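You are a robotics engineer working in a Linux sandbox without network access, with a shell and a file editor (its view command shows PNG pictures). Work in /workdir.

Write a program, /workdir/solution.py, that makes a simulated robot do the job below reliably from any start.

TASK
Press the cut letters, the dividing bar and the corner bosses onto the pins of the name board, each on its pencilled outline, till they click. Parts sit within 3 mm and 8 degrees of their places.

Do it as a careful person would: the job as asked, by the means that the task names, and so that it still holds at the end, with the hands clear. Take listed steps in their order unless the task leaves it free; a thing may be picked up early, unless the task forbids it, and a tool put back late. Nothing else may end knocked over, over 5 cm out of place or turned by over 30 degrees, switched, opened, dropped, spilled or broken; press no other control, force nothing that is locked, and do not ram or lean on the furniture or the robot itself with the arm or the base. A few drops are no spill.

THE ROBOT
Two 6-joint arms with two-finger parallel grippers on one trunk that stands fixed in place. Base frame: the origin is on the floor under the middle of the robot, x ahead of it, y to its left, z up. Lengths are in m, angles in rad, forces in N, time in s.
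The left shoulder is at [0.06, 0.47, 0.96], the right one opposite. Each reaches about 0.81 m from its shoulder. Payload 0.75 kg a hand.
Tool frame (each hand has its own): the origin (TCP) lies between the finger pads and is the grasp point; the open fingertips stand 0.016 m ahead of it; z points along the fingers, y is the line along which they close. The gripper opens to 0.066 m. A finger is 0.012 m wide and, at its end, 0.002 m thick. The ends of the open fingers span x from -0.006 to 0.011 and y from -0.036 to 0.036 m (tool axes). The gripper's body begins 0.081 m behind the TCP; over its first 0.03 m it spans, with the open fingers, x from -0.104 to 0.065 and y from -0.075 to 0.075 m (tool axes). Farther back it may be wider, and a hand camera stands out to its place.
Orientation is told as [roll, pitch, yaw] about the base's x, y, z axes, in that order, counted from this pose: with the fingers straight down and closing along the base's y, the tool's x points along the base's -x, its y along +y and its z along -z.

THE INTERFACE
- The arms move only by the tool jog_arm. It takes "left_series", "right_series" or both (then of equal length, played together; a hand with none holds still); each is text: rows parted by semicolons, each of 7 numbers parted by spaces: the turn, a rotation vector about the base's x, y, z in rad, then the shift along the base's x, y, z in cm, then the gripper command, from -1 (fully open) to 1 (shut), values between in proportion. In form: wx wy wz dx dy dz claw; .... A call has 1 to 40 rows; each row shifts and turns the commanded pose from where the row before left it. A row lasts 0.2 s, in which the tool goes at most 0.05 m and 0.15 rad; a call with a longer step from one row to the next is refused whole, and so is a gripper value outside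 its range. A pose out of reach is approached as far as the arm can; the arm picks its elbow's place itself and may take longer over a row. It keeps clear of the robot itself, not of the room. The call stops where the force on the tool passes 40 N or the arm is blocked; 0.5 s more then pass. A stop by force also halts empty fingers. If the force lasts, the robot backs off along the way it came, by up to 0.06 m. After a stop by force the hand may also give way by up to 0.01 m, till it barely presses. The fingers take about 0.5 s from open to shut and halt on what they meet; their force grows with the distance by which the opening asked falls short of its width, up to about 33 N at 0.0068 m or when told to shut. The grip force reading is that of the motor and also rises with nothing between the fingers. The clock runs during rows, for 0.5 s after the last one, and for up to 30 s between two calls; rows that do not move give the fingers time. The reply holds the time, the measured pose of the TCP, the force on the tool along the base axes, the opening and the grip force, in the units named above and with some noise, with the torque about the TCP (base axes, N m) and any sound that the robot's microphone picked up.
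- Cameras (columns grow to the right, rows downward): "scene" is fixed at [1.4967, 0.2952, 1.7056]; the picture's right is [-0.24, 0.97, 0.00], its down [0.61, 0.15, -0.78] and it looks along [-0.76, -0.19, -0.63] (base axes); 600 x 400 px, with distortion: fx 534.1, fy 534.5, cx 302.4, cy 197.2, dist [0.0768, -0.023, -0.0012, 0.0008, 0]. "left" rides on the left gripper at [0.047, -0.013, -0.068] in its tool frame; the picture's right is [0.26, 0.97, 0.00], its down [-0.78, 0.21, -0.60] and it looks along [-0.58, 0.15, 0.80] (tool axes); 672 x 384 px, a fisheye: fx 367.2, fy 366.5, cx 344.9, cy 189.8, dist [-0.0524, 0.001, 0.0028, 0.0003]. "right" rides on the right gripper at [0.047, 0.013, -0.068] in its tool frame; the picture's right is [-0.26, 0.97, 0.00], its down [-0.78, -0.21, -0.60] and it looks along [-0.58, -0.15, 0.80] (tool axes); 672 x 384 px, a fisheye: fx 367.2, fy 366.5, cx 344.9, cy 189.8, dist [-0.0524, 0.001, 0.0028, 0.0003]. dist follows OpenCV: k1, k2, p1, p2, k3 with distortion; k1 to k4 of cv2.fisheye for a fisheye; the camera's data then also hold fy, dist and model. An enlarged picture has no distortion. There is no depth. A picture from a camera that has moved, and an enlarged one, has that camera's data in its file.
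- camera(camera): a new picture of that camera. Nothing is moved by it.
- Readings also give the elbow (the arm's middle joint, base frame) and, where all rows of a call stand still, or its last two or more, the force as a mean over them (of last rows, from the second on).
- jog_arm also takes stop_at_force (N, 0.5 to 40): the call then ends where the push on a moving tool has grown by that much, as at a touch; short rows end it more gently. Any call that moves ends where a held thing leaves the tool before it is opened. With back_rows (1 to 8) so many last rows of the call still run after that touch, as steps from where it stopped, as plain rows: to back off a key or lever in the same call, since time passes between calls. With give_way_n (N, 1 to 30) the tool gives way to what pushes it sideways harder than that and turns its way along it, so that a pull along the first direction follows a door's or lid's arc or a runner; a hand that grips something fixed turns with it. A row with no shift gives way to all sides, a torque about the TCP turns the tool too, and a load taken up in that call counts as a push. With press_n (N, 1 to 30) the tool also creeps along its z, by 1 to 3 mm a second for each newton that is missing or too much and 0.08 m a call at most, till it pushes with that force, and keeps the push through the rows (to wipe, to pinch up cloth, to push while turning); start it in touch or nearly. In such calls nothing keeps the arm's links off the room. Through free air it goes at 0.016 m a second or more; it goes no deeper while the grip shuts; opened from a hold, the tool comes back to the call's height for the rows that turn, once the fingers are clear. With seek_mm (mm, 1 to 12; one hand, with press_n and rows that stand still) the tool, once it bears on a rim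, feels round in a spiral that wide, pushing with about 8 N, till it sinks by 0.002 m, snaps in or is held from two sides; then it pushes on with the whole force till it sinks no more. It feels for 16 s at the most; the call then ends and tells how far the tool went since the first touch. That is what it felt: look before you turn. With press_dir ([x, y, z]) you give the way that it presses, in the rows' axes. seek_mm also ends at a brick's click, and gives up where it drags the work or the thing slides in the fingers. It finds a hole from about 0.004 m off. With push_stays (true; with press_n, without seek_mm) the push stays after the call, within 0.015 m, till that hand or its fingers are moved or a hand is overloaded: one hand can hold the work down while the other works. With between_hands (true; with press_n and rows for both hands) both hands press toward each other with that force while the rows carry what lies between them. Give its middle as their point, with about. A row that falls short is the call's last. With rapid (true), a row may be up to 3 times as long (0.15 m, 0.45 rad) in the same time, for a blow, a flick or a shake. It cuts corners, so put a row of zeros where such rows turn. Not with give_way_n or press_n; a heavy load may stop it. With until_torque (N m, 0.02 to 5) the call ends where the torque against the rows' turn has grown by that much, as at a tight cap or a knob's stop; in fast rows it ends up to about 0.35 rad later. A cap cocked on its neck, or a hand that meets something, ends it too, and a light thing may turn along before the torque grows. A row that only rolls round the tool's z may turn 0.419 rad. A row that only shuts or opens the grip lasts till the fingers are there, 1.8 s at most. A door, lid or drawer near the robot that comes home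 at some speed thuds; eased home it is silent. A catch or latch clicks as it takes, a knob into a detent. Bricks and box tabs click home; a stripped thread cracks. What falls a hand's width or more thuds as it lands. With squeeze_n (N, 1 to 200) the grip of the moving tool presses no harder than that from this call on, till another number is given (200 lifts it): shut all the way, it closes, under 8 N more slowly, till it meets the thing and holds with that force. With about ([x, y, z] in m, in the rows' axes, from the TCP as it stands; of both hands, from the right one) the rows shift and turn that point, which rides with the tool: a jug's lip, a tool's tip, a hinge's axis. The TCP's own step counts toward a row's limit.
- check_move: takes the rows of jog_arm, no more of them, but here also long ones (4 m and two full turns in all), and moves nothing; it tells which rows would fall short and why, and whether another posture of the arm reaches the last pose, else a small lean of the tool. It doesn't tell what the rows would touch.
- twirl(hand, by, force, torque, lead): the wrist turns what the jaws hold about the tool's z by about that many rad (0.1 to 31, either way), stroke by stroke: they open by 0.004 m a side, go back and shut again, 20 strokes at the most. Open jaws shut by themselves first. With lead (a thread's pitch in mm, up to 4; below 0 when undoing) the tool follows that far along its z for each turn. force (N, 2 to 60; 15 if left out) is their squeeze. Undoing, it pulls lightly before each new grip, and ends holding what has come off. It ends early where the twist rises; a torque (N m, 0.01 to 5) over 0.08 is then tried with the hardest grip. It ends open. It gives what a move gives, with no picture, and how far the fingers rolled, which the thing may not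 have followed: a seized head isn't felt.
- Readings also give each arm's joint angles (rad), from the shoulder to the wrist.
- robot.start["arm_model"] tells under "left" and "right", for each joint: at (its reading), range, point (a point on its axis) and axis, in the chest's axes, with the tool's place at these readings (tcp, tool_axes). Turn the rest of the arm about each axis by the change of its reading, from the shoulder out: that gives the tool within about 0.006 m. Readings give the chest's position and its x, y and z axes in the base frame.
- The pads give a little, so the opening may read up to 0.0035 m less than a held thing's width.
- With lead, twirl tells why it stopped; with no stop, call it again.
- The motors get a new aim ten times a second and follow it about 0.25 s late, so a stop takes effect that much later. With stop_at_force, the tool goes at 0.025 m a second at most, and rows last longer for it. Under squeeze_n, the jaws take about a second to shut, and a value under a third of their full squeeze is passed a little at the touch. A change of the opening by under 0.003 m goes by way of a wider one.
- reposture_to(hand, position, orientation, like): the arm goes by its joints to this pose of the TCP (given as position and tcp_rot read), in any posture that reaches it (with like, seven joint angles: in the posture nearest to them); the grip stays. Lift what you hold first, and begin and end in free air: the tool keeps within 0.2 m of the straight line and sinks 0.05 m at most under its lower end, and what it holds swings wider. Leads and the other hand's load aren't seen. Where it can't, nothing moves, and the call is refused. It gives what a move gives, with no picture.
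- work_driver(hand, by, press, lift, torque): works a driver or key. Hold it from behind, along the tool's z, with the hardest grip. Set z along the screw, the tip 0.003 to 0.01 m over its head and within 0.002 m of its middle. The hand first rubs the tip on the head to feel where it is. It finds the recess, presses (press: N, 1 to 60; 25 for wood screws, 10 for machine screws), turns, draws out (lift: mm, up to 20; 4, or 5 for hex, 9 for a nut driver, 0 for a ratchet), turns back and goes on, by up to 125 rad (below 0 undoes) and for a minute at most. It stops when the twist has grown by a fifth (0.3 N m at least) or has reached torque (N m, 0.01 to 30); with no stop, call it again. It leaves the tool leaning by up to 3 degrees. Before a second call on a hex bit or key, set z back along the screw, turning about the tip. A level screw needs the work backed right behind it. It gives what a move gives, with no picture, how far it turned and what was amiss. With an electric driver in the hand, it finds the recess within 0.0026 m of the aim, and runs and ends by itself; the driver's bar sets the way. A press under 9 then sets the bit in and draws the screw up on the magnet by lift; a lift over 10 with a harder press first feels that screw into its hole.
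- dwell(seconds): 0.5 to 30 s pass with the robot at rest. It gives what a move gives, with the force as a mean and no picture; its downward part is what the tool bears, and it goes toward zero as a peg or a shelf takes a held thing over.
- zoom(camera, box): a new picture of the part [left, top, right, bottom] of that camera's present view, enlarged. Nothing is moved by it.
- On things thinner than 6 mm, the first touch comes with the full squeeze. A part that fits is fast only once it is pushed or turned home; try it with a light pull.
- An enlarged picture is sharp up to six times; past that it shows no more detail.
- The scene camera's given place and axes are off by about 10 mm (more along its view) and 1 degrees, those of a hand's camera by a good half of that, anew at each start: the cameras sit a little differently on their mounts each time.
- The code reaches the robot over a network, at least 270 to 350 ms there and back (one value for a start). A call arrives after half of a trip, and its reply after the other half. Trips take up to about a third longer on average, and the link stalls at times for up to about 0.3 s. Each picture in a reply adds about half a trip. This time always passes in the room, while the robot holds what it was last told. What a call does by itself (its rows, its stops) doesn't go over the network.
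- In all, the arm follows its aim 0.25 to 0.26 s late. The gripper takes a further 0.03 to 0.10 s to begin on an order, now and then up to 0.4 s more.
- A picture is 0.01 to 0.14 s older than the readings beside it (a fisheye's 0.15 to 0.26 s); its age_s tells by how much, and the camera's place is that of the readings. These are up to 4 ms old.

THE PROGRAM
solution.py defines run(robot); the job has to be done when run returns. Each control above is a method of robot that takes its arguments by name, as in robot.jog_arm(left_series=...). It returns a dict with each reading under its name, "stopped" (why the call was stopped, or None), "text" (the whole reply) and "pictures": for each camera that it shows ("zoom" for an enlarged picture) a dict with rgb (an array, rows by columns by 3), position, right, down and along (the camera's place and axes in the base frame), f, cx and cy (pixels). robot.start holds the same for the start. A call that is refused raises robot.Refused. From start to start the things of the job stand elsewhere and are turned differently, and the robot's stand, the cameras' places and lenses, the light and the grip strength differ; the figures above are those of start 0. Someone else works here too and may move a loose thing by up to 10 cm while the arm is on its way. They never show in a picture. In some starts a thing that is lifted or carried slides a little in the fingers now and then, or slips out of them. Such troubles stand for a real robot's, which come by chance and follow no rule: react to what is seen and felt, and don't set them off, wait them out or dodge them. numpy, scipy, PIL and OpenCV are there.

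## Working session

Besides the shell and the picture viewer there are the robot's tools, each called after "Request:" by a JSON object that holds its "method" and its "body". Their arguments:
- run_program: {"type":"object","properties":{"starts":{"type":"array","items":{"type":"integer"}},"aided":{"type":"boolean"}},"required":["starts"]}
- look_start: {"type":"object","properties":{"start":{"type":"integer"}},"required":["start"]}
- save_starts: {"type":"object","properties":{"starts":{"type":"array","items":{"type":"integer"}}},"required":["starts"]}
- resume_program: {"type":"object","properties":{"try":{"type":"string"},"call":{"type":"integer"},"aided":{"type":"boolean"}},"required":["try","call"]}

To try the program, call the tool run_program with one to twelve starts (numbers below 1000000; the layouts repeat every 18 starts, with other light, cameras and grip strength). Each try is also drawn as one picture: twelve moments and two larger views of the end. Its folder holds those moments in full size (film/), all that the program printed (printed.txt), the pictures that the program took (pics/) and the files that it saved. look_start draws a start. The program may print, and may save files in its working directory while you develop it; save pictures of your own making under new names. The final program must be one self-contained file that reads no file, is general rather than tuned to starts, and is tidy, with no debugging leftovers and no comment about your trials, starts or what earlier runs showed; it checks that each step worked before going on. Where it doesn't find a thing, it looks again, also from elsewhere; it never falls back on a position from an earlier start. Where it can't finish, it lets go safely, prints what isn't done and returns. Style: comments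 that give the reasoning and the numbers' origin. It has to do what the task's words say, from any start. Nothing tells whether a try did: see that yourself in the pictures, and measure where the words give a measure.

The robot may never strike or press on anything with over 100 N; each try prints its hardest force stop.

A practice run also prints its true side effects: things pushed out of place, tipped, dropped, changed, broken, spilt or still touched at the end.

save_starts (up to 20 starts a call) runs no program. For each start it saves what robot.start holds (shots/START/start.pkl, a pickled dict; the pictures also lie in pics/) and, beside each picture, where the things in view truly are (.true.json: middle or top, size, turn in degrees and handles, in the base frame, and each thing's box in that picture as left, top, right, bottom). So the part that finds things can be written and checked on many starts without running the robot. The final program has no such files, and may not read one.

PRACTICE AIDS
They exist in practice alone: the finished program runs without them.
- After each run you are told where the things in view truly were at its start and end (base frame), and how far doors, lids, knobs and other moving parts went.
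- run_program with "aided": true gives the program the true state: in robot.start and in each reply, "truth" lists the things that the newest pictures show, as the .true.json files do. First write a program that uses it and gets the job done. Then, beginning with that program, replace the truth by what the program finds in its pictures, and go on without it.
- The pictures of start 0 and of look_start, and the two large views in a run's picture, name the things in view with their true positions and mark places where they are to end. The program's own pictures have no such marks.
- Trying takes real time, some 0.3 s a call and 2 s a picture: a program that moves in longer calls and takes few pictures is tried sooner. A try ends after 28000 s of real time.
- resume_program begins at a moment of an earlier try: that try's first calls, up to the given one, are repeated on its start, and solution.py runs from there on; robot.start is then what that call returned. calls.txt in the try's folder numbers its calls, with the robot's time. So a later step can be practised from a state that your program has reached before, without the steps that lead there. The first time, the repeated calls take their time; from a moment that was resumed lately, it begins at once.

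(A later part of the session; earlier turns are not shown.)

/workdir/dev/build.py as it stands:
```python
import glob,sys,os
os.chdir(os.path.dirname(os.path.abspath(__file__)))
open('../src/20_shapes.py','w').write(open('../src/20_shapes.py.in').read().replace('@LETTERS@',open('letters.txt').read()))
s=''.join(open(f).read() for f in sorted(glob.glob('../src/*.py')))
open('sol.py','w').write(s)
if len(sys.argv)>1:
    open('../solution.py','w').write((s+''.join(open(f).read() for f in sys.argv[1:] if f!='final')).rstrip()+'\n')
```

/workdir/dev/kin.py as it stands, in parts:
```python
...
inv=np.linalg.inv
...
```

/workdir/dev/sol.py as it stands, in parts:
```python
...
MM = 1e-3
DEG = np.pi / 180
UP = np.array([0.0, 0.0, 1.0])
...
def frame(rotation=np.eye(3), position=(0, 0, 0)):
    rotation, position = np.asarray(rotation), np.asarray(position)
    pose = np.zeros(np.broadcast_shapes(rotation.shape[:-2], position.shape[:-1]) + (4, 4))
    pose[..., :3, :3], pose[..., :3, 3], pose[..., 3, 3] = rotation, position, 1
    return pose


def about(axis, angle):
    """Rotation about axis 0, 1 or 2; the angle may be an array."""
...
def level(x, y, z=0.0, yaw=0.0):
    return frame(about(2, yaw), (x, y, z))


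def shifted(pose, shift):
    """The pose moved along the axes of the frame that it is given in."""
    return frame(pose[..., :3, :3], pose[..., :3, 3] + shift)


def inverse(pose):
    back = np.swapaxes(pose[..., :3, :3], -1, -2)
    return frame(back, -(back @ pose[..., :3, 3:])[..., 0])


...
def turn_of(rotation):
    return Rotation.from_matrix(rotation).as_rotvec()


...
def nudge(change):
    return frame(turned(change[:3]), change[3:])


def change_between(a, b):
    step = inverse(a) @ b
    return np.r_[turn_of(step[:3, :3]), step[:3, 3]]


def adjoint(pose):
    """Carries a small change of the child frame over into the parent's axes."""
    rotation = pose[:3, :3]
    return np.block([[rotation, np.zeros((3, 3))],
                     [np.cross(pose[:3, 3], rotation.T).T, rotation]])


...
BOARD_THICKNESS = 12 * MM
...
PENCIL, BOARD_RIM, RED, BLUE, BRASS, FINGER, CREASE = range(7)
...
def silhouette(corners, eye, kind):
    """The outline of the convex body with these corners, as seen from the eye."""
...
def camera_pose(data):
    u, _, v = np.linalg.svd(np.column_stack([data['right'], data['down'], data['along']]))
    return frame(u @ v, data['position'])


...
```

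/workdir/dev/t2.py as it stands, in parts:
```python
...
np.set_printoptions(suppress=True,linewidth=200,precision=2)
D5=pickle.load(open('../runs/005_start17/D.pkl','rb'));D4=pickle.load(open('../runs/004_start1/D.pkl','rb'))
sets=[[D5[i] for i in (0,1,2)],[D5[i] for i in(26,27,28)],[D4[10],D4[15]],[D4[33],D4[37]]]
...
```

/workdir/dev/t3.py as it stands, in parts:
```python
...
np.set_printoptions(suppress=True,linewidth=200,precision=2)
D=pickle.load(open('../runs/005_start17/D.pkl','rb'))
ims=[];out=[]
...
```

```bash
cd /workdir
cat dev/e1.py; cat runs/003_start1/printed.txt | cut -c1-170 | head -90; cat runs/007_start17/printed.txt | head -30 | cut -c1-600
```

```text
def run(robot):
    np.set_printoptions(suppress=True,linewidth=200)
    a=Arm(robot,'left')
    a.line(a.cmd,still=2);a.show('still')
    a.line(a.cmd,still=2);a.show('still')
    T=tool([.53,.17,.90],-.55,np.radians(35))
    a.jmove(T,still=2);a.show('moved')
    a.line(a.cmd,still=2);a.show('still')
    a.line(a.cmd,still=10);a.show('still')
    for ax in range(3):
        for d in [1]*7+[-1]*12+[1]*5:
            T=a.cmd.copy();T[ax,3]+=d*.002;a.line(T);a.show('ax%d %d'%(ax,d))
    for box in ([0,0,672,384],[150,0,534,384],[200,0,500,200],[300,100,364,164],[0,0,200,200]):
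        r=robot.zoom(camera='left',box=box);print(box,r['text'],{k:(v if k!='rgb' else v.shape) for k,v in r['pictures']['zoom'].items()})
    T=tool([.53,.17,.90],-.55,np.radians(35),2.9)
    a.jmove(T,still=2);a.show('flipped')
    r=robot.camera(camera='left')
    r=robot.camera(camera='scene')
    r=robot.zoom(camera='left',box=[150,0,534,384])
    r=robot.zoom(camera='scene',box=[300,0,600,200])
    pickle.dump(a.log,open('log.pkl','wb'))
still t 1.3 err mm [0.2 0.1 0. ] dq mrad [ 0.4 -0.5  0.7 -1.6 -1.7 -1.4] q [0.337 0.187 1.538 0.    1.431 0.335] F [-0.9, 0.9, -0.3] w 0.0661
still t 2.7 err mm [0.2 0.1 0.1] dq mrad [ 0.4 -0.6  0.4 -1.6 -1.4 -1.4] q [0.337 0.187 1.538 0.    1.431 0.335] F [0.0, 0.2, -0.7] w 0.0661
moved t 5.1 err mm [-2.   1.9  5.4] dq mrad [ -3.  -19.9  18.1  12.4 -10.6 -15.2] q [ 0.569  0.412  1.656 -0.016  0.45   0.03 ] F [1.8, -1.2, 3.9] w 0.0661
still t 6.6 err mm [-2.4  1.8  5. ] dq mrad [ -2.3 -20.1  19.9  11.4 -12.2 -13.8] q [ 0.571  0.412  1.658 -0.016  0.45   0.03 ] F [1.7, -1.5, 3.1] w 0.0661
still t 9.6 err mm [-3.  2.  4.] dq mrad [ -2.1 -19.1  20.4  12.5  -9.6 -13.8] q [ 0.571  0.414  1.66  -0.016  0.449  0.03 ] F [0.4, -0.2, 3.1] w 0.0661
ax0 1 t 10.6 err mm [-5.3  1.9 -0.4] dq mrad [ -0.8 -15.6  28.2  18.7 -14.  -23. ] q [ 0.571  0.422  1.658 -0.012  0.449  0.021] F [-8.1, 3.9, 1.2] w 0.0661
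ax0 1 t 11.7 err mm [-4.9  0.8 -0.7] dq mrad [  0.8 -13.1  26.   16.5 -16.3 -19.8] q [ 0.569  0.429  1.649 -0.01   0.449  0.019] F [-8.3, 4.8, 0.9] w 0.0661
ax0 1 t 12.7 err mm [-4.5  1.2 -0.8] dq mrad [ -0.4 -13.2  27.5  18.1 -19.6 -22.3] q [ 0.565  0.435  1.641 -0.005  0.452  0.012] F [-8.5, 4.7, -0.2] w 0.0661
ax0 1 t 13.7 err mm [-4.6  0.6 -0.7] dq mrad [  0.8 -12.7  26.4  16.5 -18.9 -19.8] q [ 0.565  0.438  1.634 -0.003  0.456  0.009] F [-8.3, 4.4, -1.0] w 0.0661
ax0 1 t 14.7 err mm [-4.7  1.2 -0.7] dq mrad [ -0.3 -13.9  28.5  17.9 -19.8 -21.9] q [0.56  0.443 1.625 0.002 0.457 0.002] F [-8.1, 4.5, 0.1] w 0.0661
ax0 1 t 15.8 err mm [-4.2  1.2 -0.8] dq mrad [ -0.9 -12.6  26.7  18.7 -19.2 -23.1] q [ 0.559  0.449  1.614  0.005  0.463 -0.003] F [-8.9, 5.0, -0.7] w 0.0661
ax0 1 t 16.8 err mm [-3.9  1.2 -0.8] dq mrad [ -1.2 -11.9  25.5  19.2 -18.7 -23.9] q [ 0.555  0.454  1.606  0.009  0.466 -0.01 ] F [-8.4, 4.8, 0.2] w 0.0661
ax0 -1 t 17.8 err mm [-1.8  1.2 -0.7] dq mrad [ -3.7  -6.8  16.5  22.3 -14.8 -28.6] q [ 0.555  0.456  1.606  0.009  0.466 -0.01 ] F [-2.5, 1.9, 0.3] w 0.0661
ax0 -1 t 18.8 err mm [-0.5  1.5 -1.3] dq mrad [ -5.2  -2.5  10.5  21.3 -11.2 -25.7] q [ 0.555  0.456  1.607  0.007  0.466 -0.007] F [4.1, -1.7, 2.0] w 0.0661
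ax0 -1 t 19.8 err mm [ 0.5  0.9 -2.2] dq mrad [ -5.9   2.6   4.8  25.4  -9.7 -29.2] q [ 0.557  0.456  1.609  0.007  0.466 -0.003] F [3.9, -1.8, 1.5] w 0.0661
ax0 -1 t 20.8 err mm [-0.6  1.2 -5.7] dq mrad [ -5.    7.6   5.7  23.2  -6.6 -25.5] q [0.56  0.456 1.618 0.003 0.466 0.002] F [7.0, -2.6, 0.9] w 0.0661
ax0 -1 t 21.9 err mm [-0.7  1.5 -7.9] dq mrad [ -5.1  12.    4.6  21.6  -4.9 -25.8] q [0.562 0.454 1.625 0.    0.464 0.007] F [6.4, -3.0, 0.4] w 0.0661
ax0 -1 t 22.9 err mm [ -1.4   2.  -11.2] dq mrad [ -5.7  16.7   6.7  24.9  -5.8 -29.3] q [ 0.565  0.454  1.635 -0.003  0.459  0.012] F [8.1, -3.7, -0.5] w 0.0661
ax0 -1 t 23.9 err mm [ -1.7   1.8 -13.2] dq mrad [ -4.5  20.5   6.8  21.5  -6.7 -25.2] q [ 0.567  0.454  1.644 -0.007  0.456  0.017] F [8.0, -4.7, -0.9] w 0.0661
ax0 -1 t 25.0 err mm [ -1.3   2.9 -15.8] dq mrad [ -7.1  25.6   6.1  25.2  -6.2 -30.7] q [ 0.569  0.454  1.651 -0.007  0.452  0.017] F [8.9, -4.4, 0.0] w 0.0661
ax0 -1 t 26.0 err mm [ -1.1   2.8 -16.8] dq mrad [ -7.3  29.1   2.4  25.8  -2.  -31.3] q [ 0.571  0.452  1.658 -0.01   0.452  0.024] F [9.6, -5.0, -1.3] w 0.0661
ax0 -1 t 27.1 err mm [ -1.3   2.7 -16.4] dq mrad [ -6.3  27.6   4.4  22.2  -4.6 -25.6] q [ 0.572  0.445  1.667 -0.014  0.449  0.03 ] F [8.8, -5.8, -2.0] w 0.0661
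ax0 -1 t 28.1 err mm [ -1.5   3.  -15.8] dq mrad [ -6.7  25.7   5.5  23.   -3.9 -26.6] q [ 0.576  0.44   1.674 -0.017  0.445  0.037] F [9.6, -5.4, -2.0] w 0.0661
ax0 -1 t 29.1 err mm [ -1.7   3.1 -16.2] dq mrad [ -6.7  25.9   7.   23.1  -5.6 -26.7] q [ 0.578  0.435  1.686 -0.021  0.44   0.04 ] F [9.8, -5.4, -2.7] w 0.0661
ax0 1 t 30.1 err mm [ -3.8   3.1 -16. ] dq mrad [ -4.   20.   17.   19.  -11.5 -20.7] q [ 0.578  0.435  1.686 -0.023  0.44   0.04 ] F [1.4, -0.8, -3.7] w 0.0661
ax0 1 t 31.1 err mm [ -5.7   2.9 -15.6] dq mrad [ -1.7  15.   23.7  18.4 -13.2 -20. ] q [ 0.578  0.433  1.686 -0.021  0.44   0.038] F [-1.2, 1.0, -4.1] w 0.0661
ax0 1 t 32.1 err mm [ -4.2   2.5 -11.8] dq mrad [ -2.8  10.4  20.1  19.3 -13.  -21.7] q [ 0.574  0.433  1.676 -0.016  0.44   0.03 ] F [-4.8, 3.0, -3.9] w 0.0661
ax0 1 t 33.2 err mm [-4.5  2.2 -9.6] dq mrad [ -2.3   5.3  21.9  21.  -13.6 -24.6] q [ 0.572  0.433  1.669 -0.012  0.443  0.026] F [-4.7, 2.8, -1.8] w 0.0661
ax0 1 t 34.2 err mm [-4.   1.6 -6.5] dq mrad [ -1.8   0.8  19.7  20.  -11.9 -23.4] q [ 0.571  0.433  1.658 -0.01   0.449  0.021] F [-6.1, 2.0, -1.4] w 0.0661
ax1 1 t 35.2 err mm [-3.   1.2 -6.2] dq mrad [ -2.2   3.4  14.2  20.8  -8.9 -24.6] q [ 0.567  0.433  1.658 -0.005  0.449  0.014] F [-0.8, 0.4, -0.2] w 0.0661
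ax1 1 t 36.3 err mm [-1.9  0.3 -6.2] dq mrad [ -1.9   6.9   9.2  20.4  -9.3 -23.9] q [0.564 0.433 1.658 0.    0.449 0.005] F [1.5, -1.6, 0.0] w 0.0661
ax1 1 t 37.3 err mm [-1.8 -0.9 -6.3] dq mrad [ -0.1   9.7   3.9  20.6  -4.9 -22.7] q [0.562 0.433 1.658 0.003 0.449 0.002] F [5.6, -3.7, 0.6] w 0.0661
ax1 1 t 38.3 err mm [-2.3 -0.7 -8.5] dq mrad [  0.5  12.7   6.1  17.5  -6.9 -19.4] q [ 0.557  0.433  1.665  0.009  0.447 -0.007] F [5.8, -3.7, 0.2] w 0.0661
ax1 1 t 39.4 err mm [-1.5  0.1 -9.1] dq mrad [ -2.   15.    3.7  20.8  -4.7 -24.5] q [ 0.552  0.433  1.667  0.017  0.445 -0.019] F [6.3, -3.8, 0.5] w 0.0661
ax1 1 t 40.5 err mm [ -1.9   0.1 -10.9] dq mrad [ -1.2  18.2   3.5  18.5  -3.8 -21. ] q [ 0.548  0.431  1.674  0.021  0.443 -0.024] F [5.8, -5.4, -0.3] w 0.0661
ax1 1 t 41.5 err mm [ -1.9   0.9 -12.3] dq mrad [ -3.   19.7   6.   22.3  -6.7 -26.9] q [ 0.543  0.431  1.679  0.028  0.442 -0.037] F [7.5, -4.5, -0.9] w 0.0661
ax1 -1 t 42.5 err mm [ -2.1   3.  -12.5] dq mrad [ -6.8  16.5  12.3  26.8  -9.7 -30.8] q [ 0.543  0.431  1.681  0.026  0.44  -0.031] F [5.8, -2.3, -0.6] w 0.0661
ax1 -1 t 43.5 err mm [ -2.8   3.6 -12.4] dq mrad [ -7.1  13.6  16.6  27.2 -11.3 -31.3] q [ 0.546  0.431  1.681  0.021  0.44  -0.024] F [0.1, 1.0, -1.7] w 0.0661
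ax1 -1 t 44.6 err mm [ -3.4   4.3 -12. ] dq mrad [ -7.7  10.4  20.5  28.  -12.  -32.4] q [ 0.55   0.431  1.679  0.017  0.44  -0.017] F [-0.5, 1.6, -1.5] w 0.0661
ax1 -1 t 45.6 err mm [ -4.5   3.9 -11.8] dq mrad [ -5.9   7.7  24.7  26.8 -14.6 -30.5] q [ 0.555  0.431  1.679  0.01   0.44  -0.007] F [-4.4, 2.9, -2.4] w 0.0661
ax1 -1 t 46.7 err mm [-3.9  3.1 -9.1] dq mrad [ -4.7   3.7  23.9  23.7 -16.9 -25.9] q [0.56  0.431 1.672 0.005 0.442 0.002] F [-4.7, 3.7, -2.0] w 0.0661
ax1 -1 t 47.7 err mm [-3.2  3.1 -7.2] dq mrad [ -4.9   1.6  21.   20.3 -13.9 -23.8] q [ 0.564  0.431  1.665 -0.002  0.445  0.009] F [-6.6, 3.9, -1.7] w 0.0661
ax1 -1 t 48.7 err mm [-3.8  3.6 -6.4] dq mrad [ -5.3  -2.5  25.7  21.9 -16.7 -26.4] q [ 0.567  0.431  1.663 -0.007  0.445  0.016] F [-5.3, 3.3, -2.6] w 0.0661
ax1 -1 t 49.8 err mm [-3.3  3.5 -4.7] dq mrad [ -5.9  -4.6  23.6  23.8 -14.5 -29.4] q [ 0.571  0.431  1.658 -0.01   0.449  0.024] F [-6.9, 3.9, -1.3] w 0.0661
ax1 -1 t 50.8 err mm [-3.2  3.5 -3.4] dq mrad [ -6.1  -7.4  24.6  24.4 -15.8 -27.5] q [ 0.574  0.431  1.653 -0.016  0.449  0.031] F [-6.2, 5.0, -0.8] w 0.0661
ax1 -1 t 51.8 err mm [-2.8  3.3 -0.8] dq mrad [ -6.4 -11.5  23.4  25.6 -14.6 -29.7] q [ 0.578  0.431  1.646 -0.021  0.452  0.04 ] F [-7.8, 6.1, 0.1] w 0.0661
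ax1 -1 t 52.8 err mm [-2.4  3.1  0. ] dq mrad [ -5.8 -11.8  21.3  21.4 -13.2 -26.2] q [ 0.581  0.433  1.639 -0.026  0.457  0.045] F [-7.3, 6.1, 0.1] w 0.0661
ax1 -1 t 53.9 err mm [-3.1  3.2 -0.3] dq mrad [ -5.1 -13.2  24.9  20.  -15.4 -24.3] q [ 0.586  0.435  1.637 -0.031  0.457  0.056] F [-7.9, 5.0, -0.3] w 0.0661
ax1 1 t 54.9 err mm [-3.   1.1 -0.3] dq mrad [ -1.8  -9.6  18.7  18.8 -12.8 -22.2] q [ 0.586  0.435  1.635 -0.031  0.457  0.054] F [-5.3, 3.0, 0.2] w 0.0661
ax1 1 t 55.9 err mm [-2.7 -0.3 -0.1] dq mrad [  0.4  -6.9  13.5  16.2 -10.1 -18.2] q [ 0.585  0.435  1.635 -0.028  0.457  0.049] F [-2.7, 1.0, 1.0] w 0.0661
ax1 1 t 56.9 err mm [-1.9 -0.5 -0.8] dq mrad [ -0.2  -3.3   9.5  17.4  -8.7 -19.8] q [ 0.579  0.436  1.637 -0.023  0.457  0.04 ] F [3.2, -2.9, 2.2] w 0.0661
ax1 1 t 57.9 err mm [-1.4 -0.5 -1.5] dq mrad [ -0.8  -0.4   6.4  18.1  -6.5 -19.3] q [ 0.576  0.436  1.639 -0.016  0.457  0.031] F [3.5, -3.7, 1.9] w 0.0661
ax1 1 t 58.9 err mm [-1.7 -0.4 -3.4] dq mrad [ -0.7   3.    6.3  18.7  -5.6 -21.4] q [ 0.572  0.436  1.644 -0.012  0.456  0.024] F [4.2, -3.2, 2.2] w 0.0661
ax2 1 t 59.9 err mm [-1.9  0.  -6.1] dq mrad [ -1.3   6.4  10.3  19.  -12.1 -22. ] q [ 0.571  0.436  1.646 -0.01   0.454  0.023] F [3.4, -3.0, 0.6] w 0.0661
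ax2 1 t 61.0 err mm [-2.3  0.4 -8.5] dq mrad [ -1.5   9.2  13.9  19.2 -16.5 -22.3] q [ 0.571  0.436  1.648 -0.01   0.456  0.023] F [2.1, -1.9, -1.8] w 0.0661
ax2 1 t 62.1 err mm [ -2.9   1.  -10.9] dq mrad [ -2.   12.   16.1  19.7 -16.5 -23. ] q [ 0.571  0.435  1.648 -0.01   0.461  0.023] F [-0.5, -1.4, -1.7] w 0.0661
ax2 1 t 63.2 err mm [ -3.4   1.4 -13.4] dq mrad [ -2.2  15.8  16.7  19.9 -14.8 -23.3] q [ 0.571  0.435  1.646 -0.01   0.468  0.023] F [-0.8, 0.2, -2.7] w 0.0661
ax2 1 t 64.3 err mm [ -4.4   2.1 -16. ] dq mrad [ -2.3  18.   20.2  20.1 -14.6 -23.5] q [ 0.571  0.435  1.646 -0.01   0.475  0.023] F [-2.0, 0.3, -4.2] w 0.0661
ax2 1 t 65.3 err mm [ -4.7   2.3 -17.9] dq mrad [ -2.3  21.   20.6  20.  -14.1 -23.4] q [ 0.571  0.435  1.644 -0.01   0.48   0.023] F [-2.6, 0.8, -4.7] w 0.0661
ax2 1 t 66.3 err mm [ -4.2   2.1 -18.6] dq mrad [ -2.1  24.1  17.3  17.3 -11.7 -19. ] q [ 0.571  0.435  1.639 -0.01   0.489  0.021] F [-2.0, 1.0, -4.0] w 0.0661
ax2 -1 t 67.3 err mm [ -4.    2.  -16.1] dq mrad [ -2.1  20.3  14.9  17.5  -7.7 -19.3] q [ 0.571  0.435  1.639 -0.01   0.489  0.021] F [1.1, -1.6, -2.5] w 0.0661
ax2 -1 t 68.5 err mm [ -3.4   1.8 -13. ] dq mrad [ -2.5  16.5  11.   18.1  -2.8 -20.2] q [ 0.571  0.433  1.637 -0.01   0.485  0.021] F [3.1, -1.2, -1.8] w 0.0661
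ax2 -1 t 69.5 err mm [ -2.3   1.1 -10.1] dq mrad [ -3.4  13.6   7.7  23.8  -3.8 -27.8] q [ 0.571  0.433  1.637 -0.01   0.478  0.021] F [3.7, -3.7, 0.7] w 0.0661
ax2 -1 t 70.5 err mm [-1.9  0.8 -7.2] dq mrad [ -2.8   8.8   7.4  20.9  -4.6 -24.9] q [ 0.571  0.433  1.639 -0.009  0.473  0.021] F [3.4, -1.8, 0.9] w 0.0661
ax2 -1 t 71.5 err mm [-1.5  0.6 -4.9] dq mrad [ -2.9   5.6   5.3  21.2  -2.3 -25.3] q [ 0.571  0.433  1.639 -0.009  0.468  0.021] F [5.1, -3.3, 0.7] w 0.0661
ax2 -1 t 72.6 err mm [-1.4  0.6 -3.4] dq mrad [ -3.    2.1   7.7  21.4  -6.2 -25.6] q [ 0.571  0.433  1.642 -0.009  0.461  0.019] F [4.7, -3.8, 1.0] w 0.0661
ax2 -1 t 73.6 err mm [-1.4  0.7 -1.7] dq mrad [ -3.2  -1.3   7.9  21.8  -5.  -26.2] q [ 0.571  0.433  1.646 -0.009  0.457  0.019] F [4.3, -2.7, 1.9] w 0.0661
ax2 -1 t 74.6 err mm [-0.6  0.5  0.1] dq mrad [ -3.8  -3.1   5.7  22.7  -5.1 -27.6] q [ 0.569  0.433  1.646 -0.009  0.452  0.019] F [0.8, -1.0, 2.3] w 0.0661
ax2 -1 t 75.6 err mm [-0.2  0.2  2.2] dq mrad [ -3.7  -5.9   3.8  22.8  -3.3 -27.6] q [ 0.569  0.433  1.648 -0.009  0.447  0.019] F [3.2, -2.3, 2.8] w 0.0661
ax2 -1 t 76.6 err mm [-0.5  0.2  3.3] dq mrad [ -3.3  -9.2   6.6  22.4  -5.8 -27. ] q [ 0.569  0.433  1.651 -0.009  0.44   0.019] F [2.5, -1.0, 2.4] w 0.0661
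ax2 -1 t 77.6 err mm [-0.6  0.4  4.5] dq mrad [ -3.5 -11.7   6.2  23.   -2.9 -27.9] q [ 0.569  0.435  1.653 -0.009  0.435  0.019] F [0.3, 0.7, 3.5] w 0.0661
ax2 -1 t 78.6 err mm [0. 0. 4.] dq mrad [ -3.5  -9.4   5.2  23.1  -6.2 -28. ] q [ 0.569  0.44   1.655 -0.009  0.429  0.019] F [1.4, -1.2, 3.2] w 0.0661
ax2 1 t 79.7 err mm [-0.9  0.3  1. ] dq mrad [ -3.   -6.3  10.   22.2 -11.2 -26.6] q [ 0.569  0.44   1.656 -0.009  0.428  0.019] F [3.3, -2.4, 1.0] w 0.0661
ax2 1 t 80.7 err mm [-1.2  0.5 -1.5] dq mrad [ -3.   -2.7  12.6  21.9 -15.4 -26.4] q [ 0.569  0.44   1.658 -0.009  0.428  0.019] F [1.5, -0.9, -0.1] w 0.0661
ax2 1 t 81.8 err mm [-2.   0.9 -4.3] dq mrad [ -2.8   0.7  15.4  21.6 -16.5 -25.8] q [ 0.569  0.44   1.658 -0.009  0.433  0.019] F [-0.7, 0.3, -0.6] w 0.0661
ax2 1 t 82.8 err mm [-2.5  1.3 -7.1] dq mrad [ -3.    4.8  16.9  21.7 -17.2 -25.9] q [ 0.569  0.44   1.658 -0.009  0.44   0.019] F [-1.3, 2.1, -2.1] w 0.0661
ax2 1 t 83.8 err mm [-3.2  1.8 -9.3] dq mrad [ -3.1   7.   19.9  21.7 -18.3 -26. ] q [ 0.569  0.44   1.658 -0.009  0.443  0.019] F [-3.4, 1.2, -2.2] w 0.0661
[0, 0, 672, 384] 0.43 times; it has an f, cx and cy of its own {'position': array([0.4544, 0.202 , 0.9211]), 'right': array([ 0.332 ,  0.9315, -0.1488]), 'down': array([0
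[150, 0, 534, 384] 1.35 times; it has an f, cx and cy of its own {'position': array([0.4545, 0.2019, 0.9212]), 'right': array([ 0.3321,  0.9315, -0.1488]), 'down': array(
[200, 0, 500, 200] 1.84 times; it has an f, cx and cy of its own {'position': array([0.4545, 0.2019, 0.9213]), 'right': array([ 0.3321,  0.9314, -0.1489]), 'down': array(
[300, 100, 364, 164] 6.83 times; it has an f, cx and cy of its own {'position': array([0.4546, 0.2019, 0.9214]), 'right': array([ 0.3322,  0.9314, -0.1489]), 'down': arra
[0, 0, 200, 200] 0.84 times; it has an f, cx and cy of its own {'position': array([0.4546, 0.2018, 0.9214]), 'right': array([ 0.3322,  0.9314, -0.1489]), 'down': array([0
flipped t 91.6 err mm [-1.9  2.6 -2.3] dq mrad [  0.3   8.4 -23.6 -10.3  58.8  14.8] q [ 0.572  0.44   1.616 -0.037  0.518 -2.843] F [-5.2, 3.9, -1.2] w 0.0661
time: 169.4
left_position: [0.4183, 0.0529, 0.8203]
left_tcp_rot: [-0.065, 0.52, -2.662]
left_force: [-2.4, 4.5, -2.4]
left_wrist_torque: [-0.16, -0.08, -0.1]
left_grip_width: 0.0663
left_finger_force: 0.0
left_joint angles: [1.044, 0.887, 0.0, 1.061, -0.548, 1.286, -1.421]
left_elbow: [0.195, 0.2393, 1.105]
left hand out of reach, approached as far as the arm can: row 2 (row 2: the arm would meet the other arm; short by 0.028 m and 0.0 rad)
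right_position: [0.2892, -0.023, 1.0468]
right_tcp_rot: [-0.014, 0.004, 0.004]
right_force: [0.2, -0.1, -0.2]
right_wrist_torque: [0.04, 0.01, 0.01]
right_grip_width: 0.0659
right_finger_force: 0.2
right_joint angles: [1.098, 0.572, 0.0, 0.773, -0.003, 1.81, 1.094]
right_elbow: [0.1568, -0.282, 1.1818]
left joints allow a turn about the tool's z of: [1.571, -4.363]
chest position: [0.0, -0.0, 0.9599]
chest axes: [[1.0, 0.0, 0.0], [0.0, 1.0, 0.0], [0.0, 0.0, 1.0]]
time: 171.3
left_position: [0.4187, 0.0525, 0.8211]
left_tcp_rot: [-0.063, 0.52, -2.662]
left_force: [-0.9, 3.4, -4.1]
left_mean force: [-1.73, 3.51, -3.2]
left_wrist_torque: [-0.14, -0.12, -0.06]
left_grip_width: 0.0663
left_finger_force: 0.1
left_joint angles: [1.044, 0.885, 0.0, 1.059, -0.548, 1.288, -1.421]
```

```bash
cd /workdir
cat > src/40_arm.py <<'E'
# ---------------------------------------------------------------------------------------------
# The arms. Lengths and ranges are those of robot.start["arm_model"]. The six joints are waist,
# shoulder, elbow, forearm roll, wrist pitch and wrist roll.
# ---------------------------------------------------------------------------------------------

SENSE = {'left': -1.0, 'right': 1.0}
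SHOULDER = {'left': np.array([0.06, 0.47, 0.96]), 'right': np.array([0.06, -0.47, 0.96])}
UPPER_ARM, UPPER_BEND = np.hypot(0.3, 0.06), np.arctan2(0.06, 0.3)
FOREARM, HAND = 0.3, 0.1997
LOWEST = np.array([-3.05, -1.81, 0.4, -3.05, -1.83, -3.05])     # the elbow stays short of straight
HIGHEST = np.array([3.05, 1.22, 3.1, 3.05, 2.19, 3.05])
FULL_OPENING = 66 * MM

# Corners of the hand in the tool frame: fingertips, body, and the bracket that stands out behind.
HAND_CORNERS = np.array([(x, side * y, z) for side in (-1, 1) for x, y, z in (
    (-6, 36, 16), (8, 36, 16), (65, 75, -81), (-35, 75, -81), (-104, 40, -102))]) * MM


def forward(name, joints):
    """The tool's pose at these joint angles."""
    waist, shoulder, elbow, roll, pitch, twist = np.moveaxis(joints, -1, 0)
    sense = SENSE[name]
    plane = about(2, sense * waist)
    forearm = plane @ about(1, shoulder + elbow)
    tool = forearm @ about(2, sense * roll) @ about(1, pitch) @ about(2, sense * twist)
    return frame(tool, SHOULDER[name] + (plane @ about(1, shoulder + UPPER_BEND))[..., 2]
                 * UPPER_ARM + forearm[..., 2] * FOREARM + tool[..., 2] * HAND)


def backward(name, pose):
    """Joint angles for a pose of the tool. Out of reach, the elbow comes out below its range."""
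    sense = SENSE[name]
    x, y, z = np.moveaxis(pose[..., :3, 3] - pose[..., :3, 2] * HAND - SHOULDER[name], -1, 0)
    bend = np.arccos(np.clip((x * x + y * y + z * z - UPPER_ARM ** 2 - FOREARM ** 2)
                             / (2 * UPPER_ARM * FOREARM), -1, 1))
    upper = np.arctan2(np.hypot(x, y), z) - np.arctan2(FOREARM * np.sin(bend),
                                                       UPPER_ARM + FOREARM * np.cos(bend))
    bearing = np.arctan2(y, x)
    wrist = about(1, -upper - bend) @ about(2, -bearing) @ pose[..., :3, :3]
    return np.stack([sense * bearing, upper - UPPER_BEND, bend + UPPER_BEND,
                     sense * np.arctan2(wrist[..., 1, 2], wrist[..., 0, 2]),
                     np.arccos(np.clip(wrist[..., 2, 2], -1, 1)),
                     sense * np.arctan2(wrist[..., 2, 1], -wrist[..., 2, 0])], -1)


def leaning(heading, lean):
    """Fingers down and leaning towards the heading, with the camera on the upper side.

    The camera is mounted 35 degrees off the fingers, so at that lean it looks straight down.
    """
    return about(2, heading) @ about(1, np.pi - np.asarray(lean)) @ about(2, np.pi)


class Halted(Exception):
    """A move was stopped or fell short."""


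class Arm:
    """One arm, moved by its joints so that each joint's friction can be made up for.

    A joint stays put until the command leads it by enough. `slack` is half the width of that dead
    band and `sag` its middle; both are learnt from where the joints come to rest.
    """
    TICK = 1.75e-3      # step of the joint encoders

    def __init__(self, robot, name):
        self.robot, self.name = robot, name
        self.read(robot.start)
        self.command, self.aim = self.told, self.joints
        self.claw = -1.0
        self.slack = np.array([3.0, 19, 10, 5, 8, 5]) * 1e-3
        self.sag = np.array([0.0, 7, 0, 0, 0, 0]) * 1e-3
        self.sliding = np.zeros(6)
        self.mount = inverse(self.told) @ camera_pose(robot.start['pictures'][name])

    def read(self, reply):
        self.reply = reply
        roll, pitch, yaw = reply[self.name + '_tcp_rot']
        self.told = frame(about(2, yaw) @ about(1, pitch) @ about(0, roll) @ about(1, np.pi),
                          reply[self.name + '_position'])
        self.joints = np.delete(reply[self.name + '_joint angles'], 2)
        self.opening = reply[self.name + '_grip_width']
        self.force = np.array(reply[self.name + '_force'])

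    def play(self, aims, **options):
        """Send the arm through these commanded joint angles, a row or more for each."""
        rows, command, before = [], self.command, self.aim
        for aim in np.clip(aims, LOWEST, HIGHEST):
            step = change_between(command, forward(self.name, aim))
            pieces = int(max(np.linalg.norm(step[:3]) / 0.14, np.linalg.norm(step[3:]) / 0.045)) + 1
            for piece in range(1, pieces + 1):
                joints = before + (aim - before) * piece / pieces
                pose = forward(self.name, joints)
                numbers = np.r_[turn_of(pose[:3, :3] @ command[:3, :3].T),
                                (pose[:3, 3] - command[:3, 3]) * 100, self.claw]
                rows.append((' '.join(f'{n:.6f}' for n in numbers), pose, joints))
                command = pose
            before = aim
        for first in range(0, len(rows), 40):
            batch = rows[first:first + 40]
            series = {self.name + '_series': '; '.join(row[0] for row in batch)}
            self.read(self.robot.jog_arm(**series, **options))
            _, self.command, self.aim = batch[-1]
            if self.reply['stopped']:
                self.command, self.aim = self.told, self.joints     # as the robot does on a stop
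                raise Halted(self.reply['stopped'])
            if any('out of reach' in key for key in self.reply):
                self.take_up_again()
                raise Halted('out of reach')

    def take_up_again(self):
        """A command that fell short ends at an unknown pose, so set a known one."""
        roll_pitch_yaw = self.reply[self.name + '_tcp_rot']
        self.command, self.aim = shifted(self.told, 5 * MM * UP), self.joints
        self.read(self.robot.reposture_to(hand=self.name, position=list(self.command[:3, 3]),
                                          orientation=list(roll_pitch_yaw)))

    def follow(self, path, **options):
        """Go through these joint angles, each joint led by its slack in the way that it turns."""
        start, path = self.joints, np.array(path)
        way = np.diff(np.vstack([start, path]), axis=0)
        turning = np.abs(path - start).max(0) > 0.4 * self.TICK
        lead = np.sign(way) * self.slack - self.sag
        aims = np.where(turning, np.vstack([start + lead[0], path + lead]), self.aim)
        self.play(np.vstack([aims, aims[-1:]]), **options)

        sliding = np.sign(way[-1]) * turning
        moved_on = (self.joints - start) * sliding > 0.5 * self.TICK
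        lag = (self.joints - self.aim) - (self.sag - sliding * self.slack)
        if np.abs(path - start).max() < 0.25:
            # The load has hardly changed, so what is off after a reversal is the band's width.
            reversal = moved_on & (sliding * self.sliding < 0)
            wider = np.clip(-0.5 * sliding * lag, -0.4 * self.slack, 0.4 * self.slack) * reversal
            self.slack, lag = self.slack + wider, lag + sliding * wider
        self.sag = self.sag + lag * (turning & (moved_on | (sliding * lag < 0)))
        self.sliding = np.where(turning, sliding * moved_on, self.sliding)

    def glide(self, joints, pace=15 * MM, **options):
        """Go straight to nearby joint angles; `pace` is the length of a row."""
        step = change_between(forward(self.name, self.joints), forward(self.name, joints))
        count = int(max(np.linalg.norm(step[3:]), np.linalg.norm(step[:3]) * HAND) / pace) + 1
        self.follow(np.linspace(self.joints, joints, count + 1)[1:], **options)

    def settle(self, joints, tries=4):
        """Glide there again and again, till the joints read right to about an encoder step."""
        for _ in range(tries):
            off = np.abs(joints - self.joints) > self.TICK * np.array([0.7, 1, 1, 2, 1.5, 2.5])
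            if not off.any():
                return
            self.glide(np.where(off, joints, self.joints))

    def open_to(self, opening, **options):
        self.claw = float(np.clip(1 - 2 * opening / FULL_OPENING, -1, 1))
        self.play([self.aim], **options)


E
cat > src/50_survey.py <<'E'
# ---------------------------------------------------------------------------------------------
# Calibration. The joints read a few degrees wrong and the cameras sit a little off, but these
# errors stay the same for a whole start, so every view of the board refines them.
# ---------------------------------------------------------------------------------------------

# A finger's corners (mm) in the tool frame, y counted outwards from the pad; from its silhouette.
FINGER_TIP = np.array([(x, y, 16) for x in (-3.9, 6.1) for y in (0.1, 1.7)]) * MM
FINGER_TAPER = (np.array([(x, y, -14) for x in (-14.4, 12.0) for y in (3.0, 15.1)]) * MM
                - FINGER_TIP) / (30 * MM)


def finger_corners(opening, side, length):
    corners = np.vstack([FINGER_TIP, FINGER_TIP + FINGER_TAPER * length])
    return (corners + (0, opening / 2, 0)) * (1, side, 1)


def finger_edges(opening, eye):
    edges = np.vstack([silhouette(finger_corners(opening, side, 30 * MM), eye, FINGER)
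                       for side in (-1, 1)])
    return edges[edges[:, 2] > -12 * MM]


class Survey:
    """A Kalman filter over joint offsets, camera mounts and the board's x, y, z and yaw."""
    JOINTS = {'left': slice(0, 6), 'right': slice(6, 12)}
    MOUNTS = {'left': slice(12, 18), 'right': slice(18, 24), 'scene': slice(24, 30)}
    BOARD = slice(30, 34)

    def __init__(self):
        joints = [0.012, 0.01, 0.01, 0.035, 0.035, 0.035]       # sizes as told in the robot's data
        hand, scene = [0.5 * DEG] * 3 + [4 * MM] * 3, [1 * DEG] * 3 + [10 * MM] * 2 + [20 * MM]
        self.state = np.zeros(34)
        self.cov = np.diag(np.r_[joints, joints, hand, hand, scene, [0.1] * 4] ** 2)

    def board(self, state=None):
        return level(*(self.state if state is None else state)[self.BOARD])

    def table_height(self):
        return self.board()[2, 3] - BOARD_THICKNESS

    def loosen_board(self, shift, turn):
        """The board lies loose: allow for its having been moved by about this much."""
        self.cov[self.BOARD, self.BOARD] += np.diag([shift, shift, 0, turn]) ** 2

    def mount(self, arm, state=None):
        return arm.mount @ nudge((self.state if state is None else state)[self.MOUNTS[arm.name]])

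    def tool(self, arm, state=None):
        offsets = (self.state if state is None else state)[self.JOINTS[arm.name]]
        return forward(arm.name, arm.joints + offsets)

    def joints_for(self, arm, pose):
        return backward(arm.name, pose) - self.state[self.JOINTS[arm.name]]

    def hand_camera(self, arm, state=None):
        return self.tool(arm, state) @ self.mount(arm, state)

    def scene_camera(self, told, state=None):
        return told @ nudge((self.state if state is None else state)[self.MOUNTS['scene']])

    def slope(self, view, state):
        pose = view(state)
        return pose, np.column_stack([change_between(pose, view(state + step)) / 1e-5
                                      for step in np.eye(len(state)) * 1e-5])

    def expect(self, view, noise):
        """Pose and covariance of view(state), a thing's pose in a camera with this noise."""
        pose, slope = self.slope(view, self.state)
        into_thing = adjoint(inverse(pose))
        return pose, slope @ self.cov @ slope.T + into_thing @ noise @ into_thing.T

    def learn(self, view, prior, result):
        """Take in a fit that was made with the prior from expect."""
        _, slope = self.slope(view, self.state)
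        gain = self.cov @ slope.T @ np.linalg.inv(prior)
        state = self.state
        for _ in range(3):
            state = self.state + gain @ (change_between(view(state), result.pose)
                                         + slope @ (state - self.state))
        self.state, self.cov = state, self.cov - gain @ (prior - result.cov) @ gain.T


E
cat > dev/t5.py <<'E'
from sol import *;import pickle,kin
np.set_printoptions(suppress=True,linewidth=200,precision=4)
print(leaning(.3,.5)-kin.tool([0,0,0],.3,.5,np.pi)[:3,:3])
for f in ('../runs/005_start17/D.pkl','../runs/004_start1/D.pkl'):
  for d in pickle.load(open(f,'rb'))[4:45:4]:
    h=d['h']
    if h not in SENSE:continue
    T=kin.pose(d['r'],h);q=kin.joints(d['r'],h)
    print(h,change_between(T,forward(h,q))*1e3,(backward(h,forward(h,q))-q).round(4).any())
s=pickle.load(open('../shots/0/start.pkl','rb'));print(s['arm_model']['left']);print({k:v for k,v in s['pictures']['left'].items() if k!='rgb'})
E
cd dev && python3 build.py && python3 t5.py
```

```text
[[-0.  0.  0.]
 [-0.  0.  0.]
 [ 0.  0.  0.]]
left [ 0.2699 -0.9311  0.8212 -0.4347 -0.1766 -0.1145] False
left [ 0.9957  0.4721  1.2719  0.1086 -0.1002  0.5837] False
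left [ 1.2149  0.7987  1.1038 -0.0657  0.247   0.1656] False
left [-2.727   0.4378  1.4721 -0.0467  0.6435 -0.0769] False
left [ 0.0358 -0.3495  0.2031  0.3555  0.0053  0.2846] False
left [-0.0903 -0.1413  2.6687  0.4016  0.1201  0.1217] False
right [-2.2471  2.4203 -0.91    0.7353  0.2088  1.1886] False
right [ 1.1372  2.1029 -0.8801  0.8333 -0.3145  0.2539] False
right [ 1.8204  0.2836 -1.0183  0.1599 -0.3614  0.0775] False
right [-0.4102  1.5892  0.1679  0.0506  0.0516  0.5629] False
right [ 1.0527  0.6898 -0.7834  0.1581  0.1954  0.4002] False
left [ 0.6653  0.9753  2.3895  0.1963 -0.0827  0.3334] False
left [-0.947   1.8455 -0.8355  0.8728  0.1448 -0.2471] False
left [ 0.2581 -0.1534 -0.761  -0.1053 -0.4335  0.5261] False
left [ 0.1504  0.4447 -0.0374  0.5584 -0.0391  0.2703] False
left [ 0.1025  0.9148  1.0293  0.5589 -0.0509  0.26  ] False
left [-2.1799 -0.2582  0.5881  0.7179  0.9479  0.1515] False
right [-0.9167 -0.4696 -0.2752 -0.2544  0.3652  0.8869] False
right [-0.4699  2.8202 -1.2913  0.972   0.138   0.1505] False
right [-0.6983  0.8904 -0.0109  0.2702 -0.7628  0.1626] False
right [ 0.9885 -1.5261 -1.9242 -0.8775 -0.6523  0.893 ] False
{'at': [0.8697, 0.0857, 0.0, 1.40988, 0.00035, 1.65771, 0.86795], 'range': [[-3.05433, 3.05433], [-1.81514, 1.22173], [0.0, 0.0], [0.03491, 3.10669], [-3.05433, 3.05433], [-1.8326, 2.19911], [-3.05433, 3.05433]], 'point': [[0.06, 0.47, -0.048], [0.06, 0.47, 0.0], [0.06, 0.47, 0.0], [0.1148, 0.405, 0.2938], [0.2435, 0.2526, 0.3088], [0.3078, 0.1764, 0.3163], [0.307, 0.1773, 0.2116]], 'axis': [[0.0, 0.0, -1.0], [0.7642, 0.645, 0.0], [0.0, 0.0, 0.0], [0.7642, 0.645, 0.0], [-0.6432, 0.762, -0.0751], [0.7642, 0.645, -0.0003], [0.0078, -0.0087, 0.9999]], 'slides': [False, False, False, False, False, False, False], 'tcp': [0.3063, 0.1782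, 0.1166], 'tool_axes': [[-1.0, 0.001, 0.007], [0.001, 1.0, 0.0087], [-0.007, 0.0087, -0.9999]]}
{'position': array([0.2593, 0.1649, 1.1455]), 'right': array([-0.2553,  0.9668,  0.0101]), 'down': array([0.7793, 0.1995, 0.594 ]), 'along': array([ 0.5724,  0.1595, -0.8043]), 'f': 367.2, 'cx': 344.9, 'cy': 189.8, 'fy': 366.5, 'dist': array([-0.0524,  0.001 ,  0.0028,  0.0003]), 'model': 'fisheye', 'age_s': 0.179}
```

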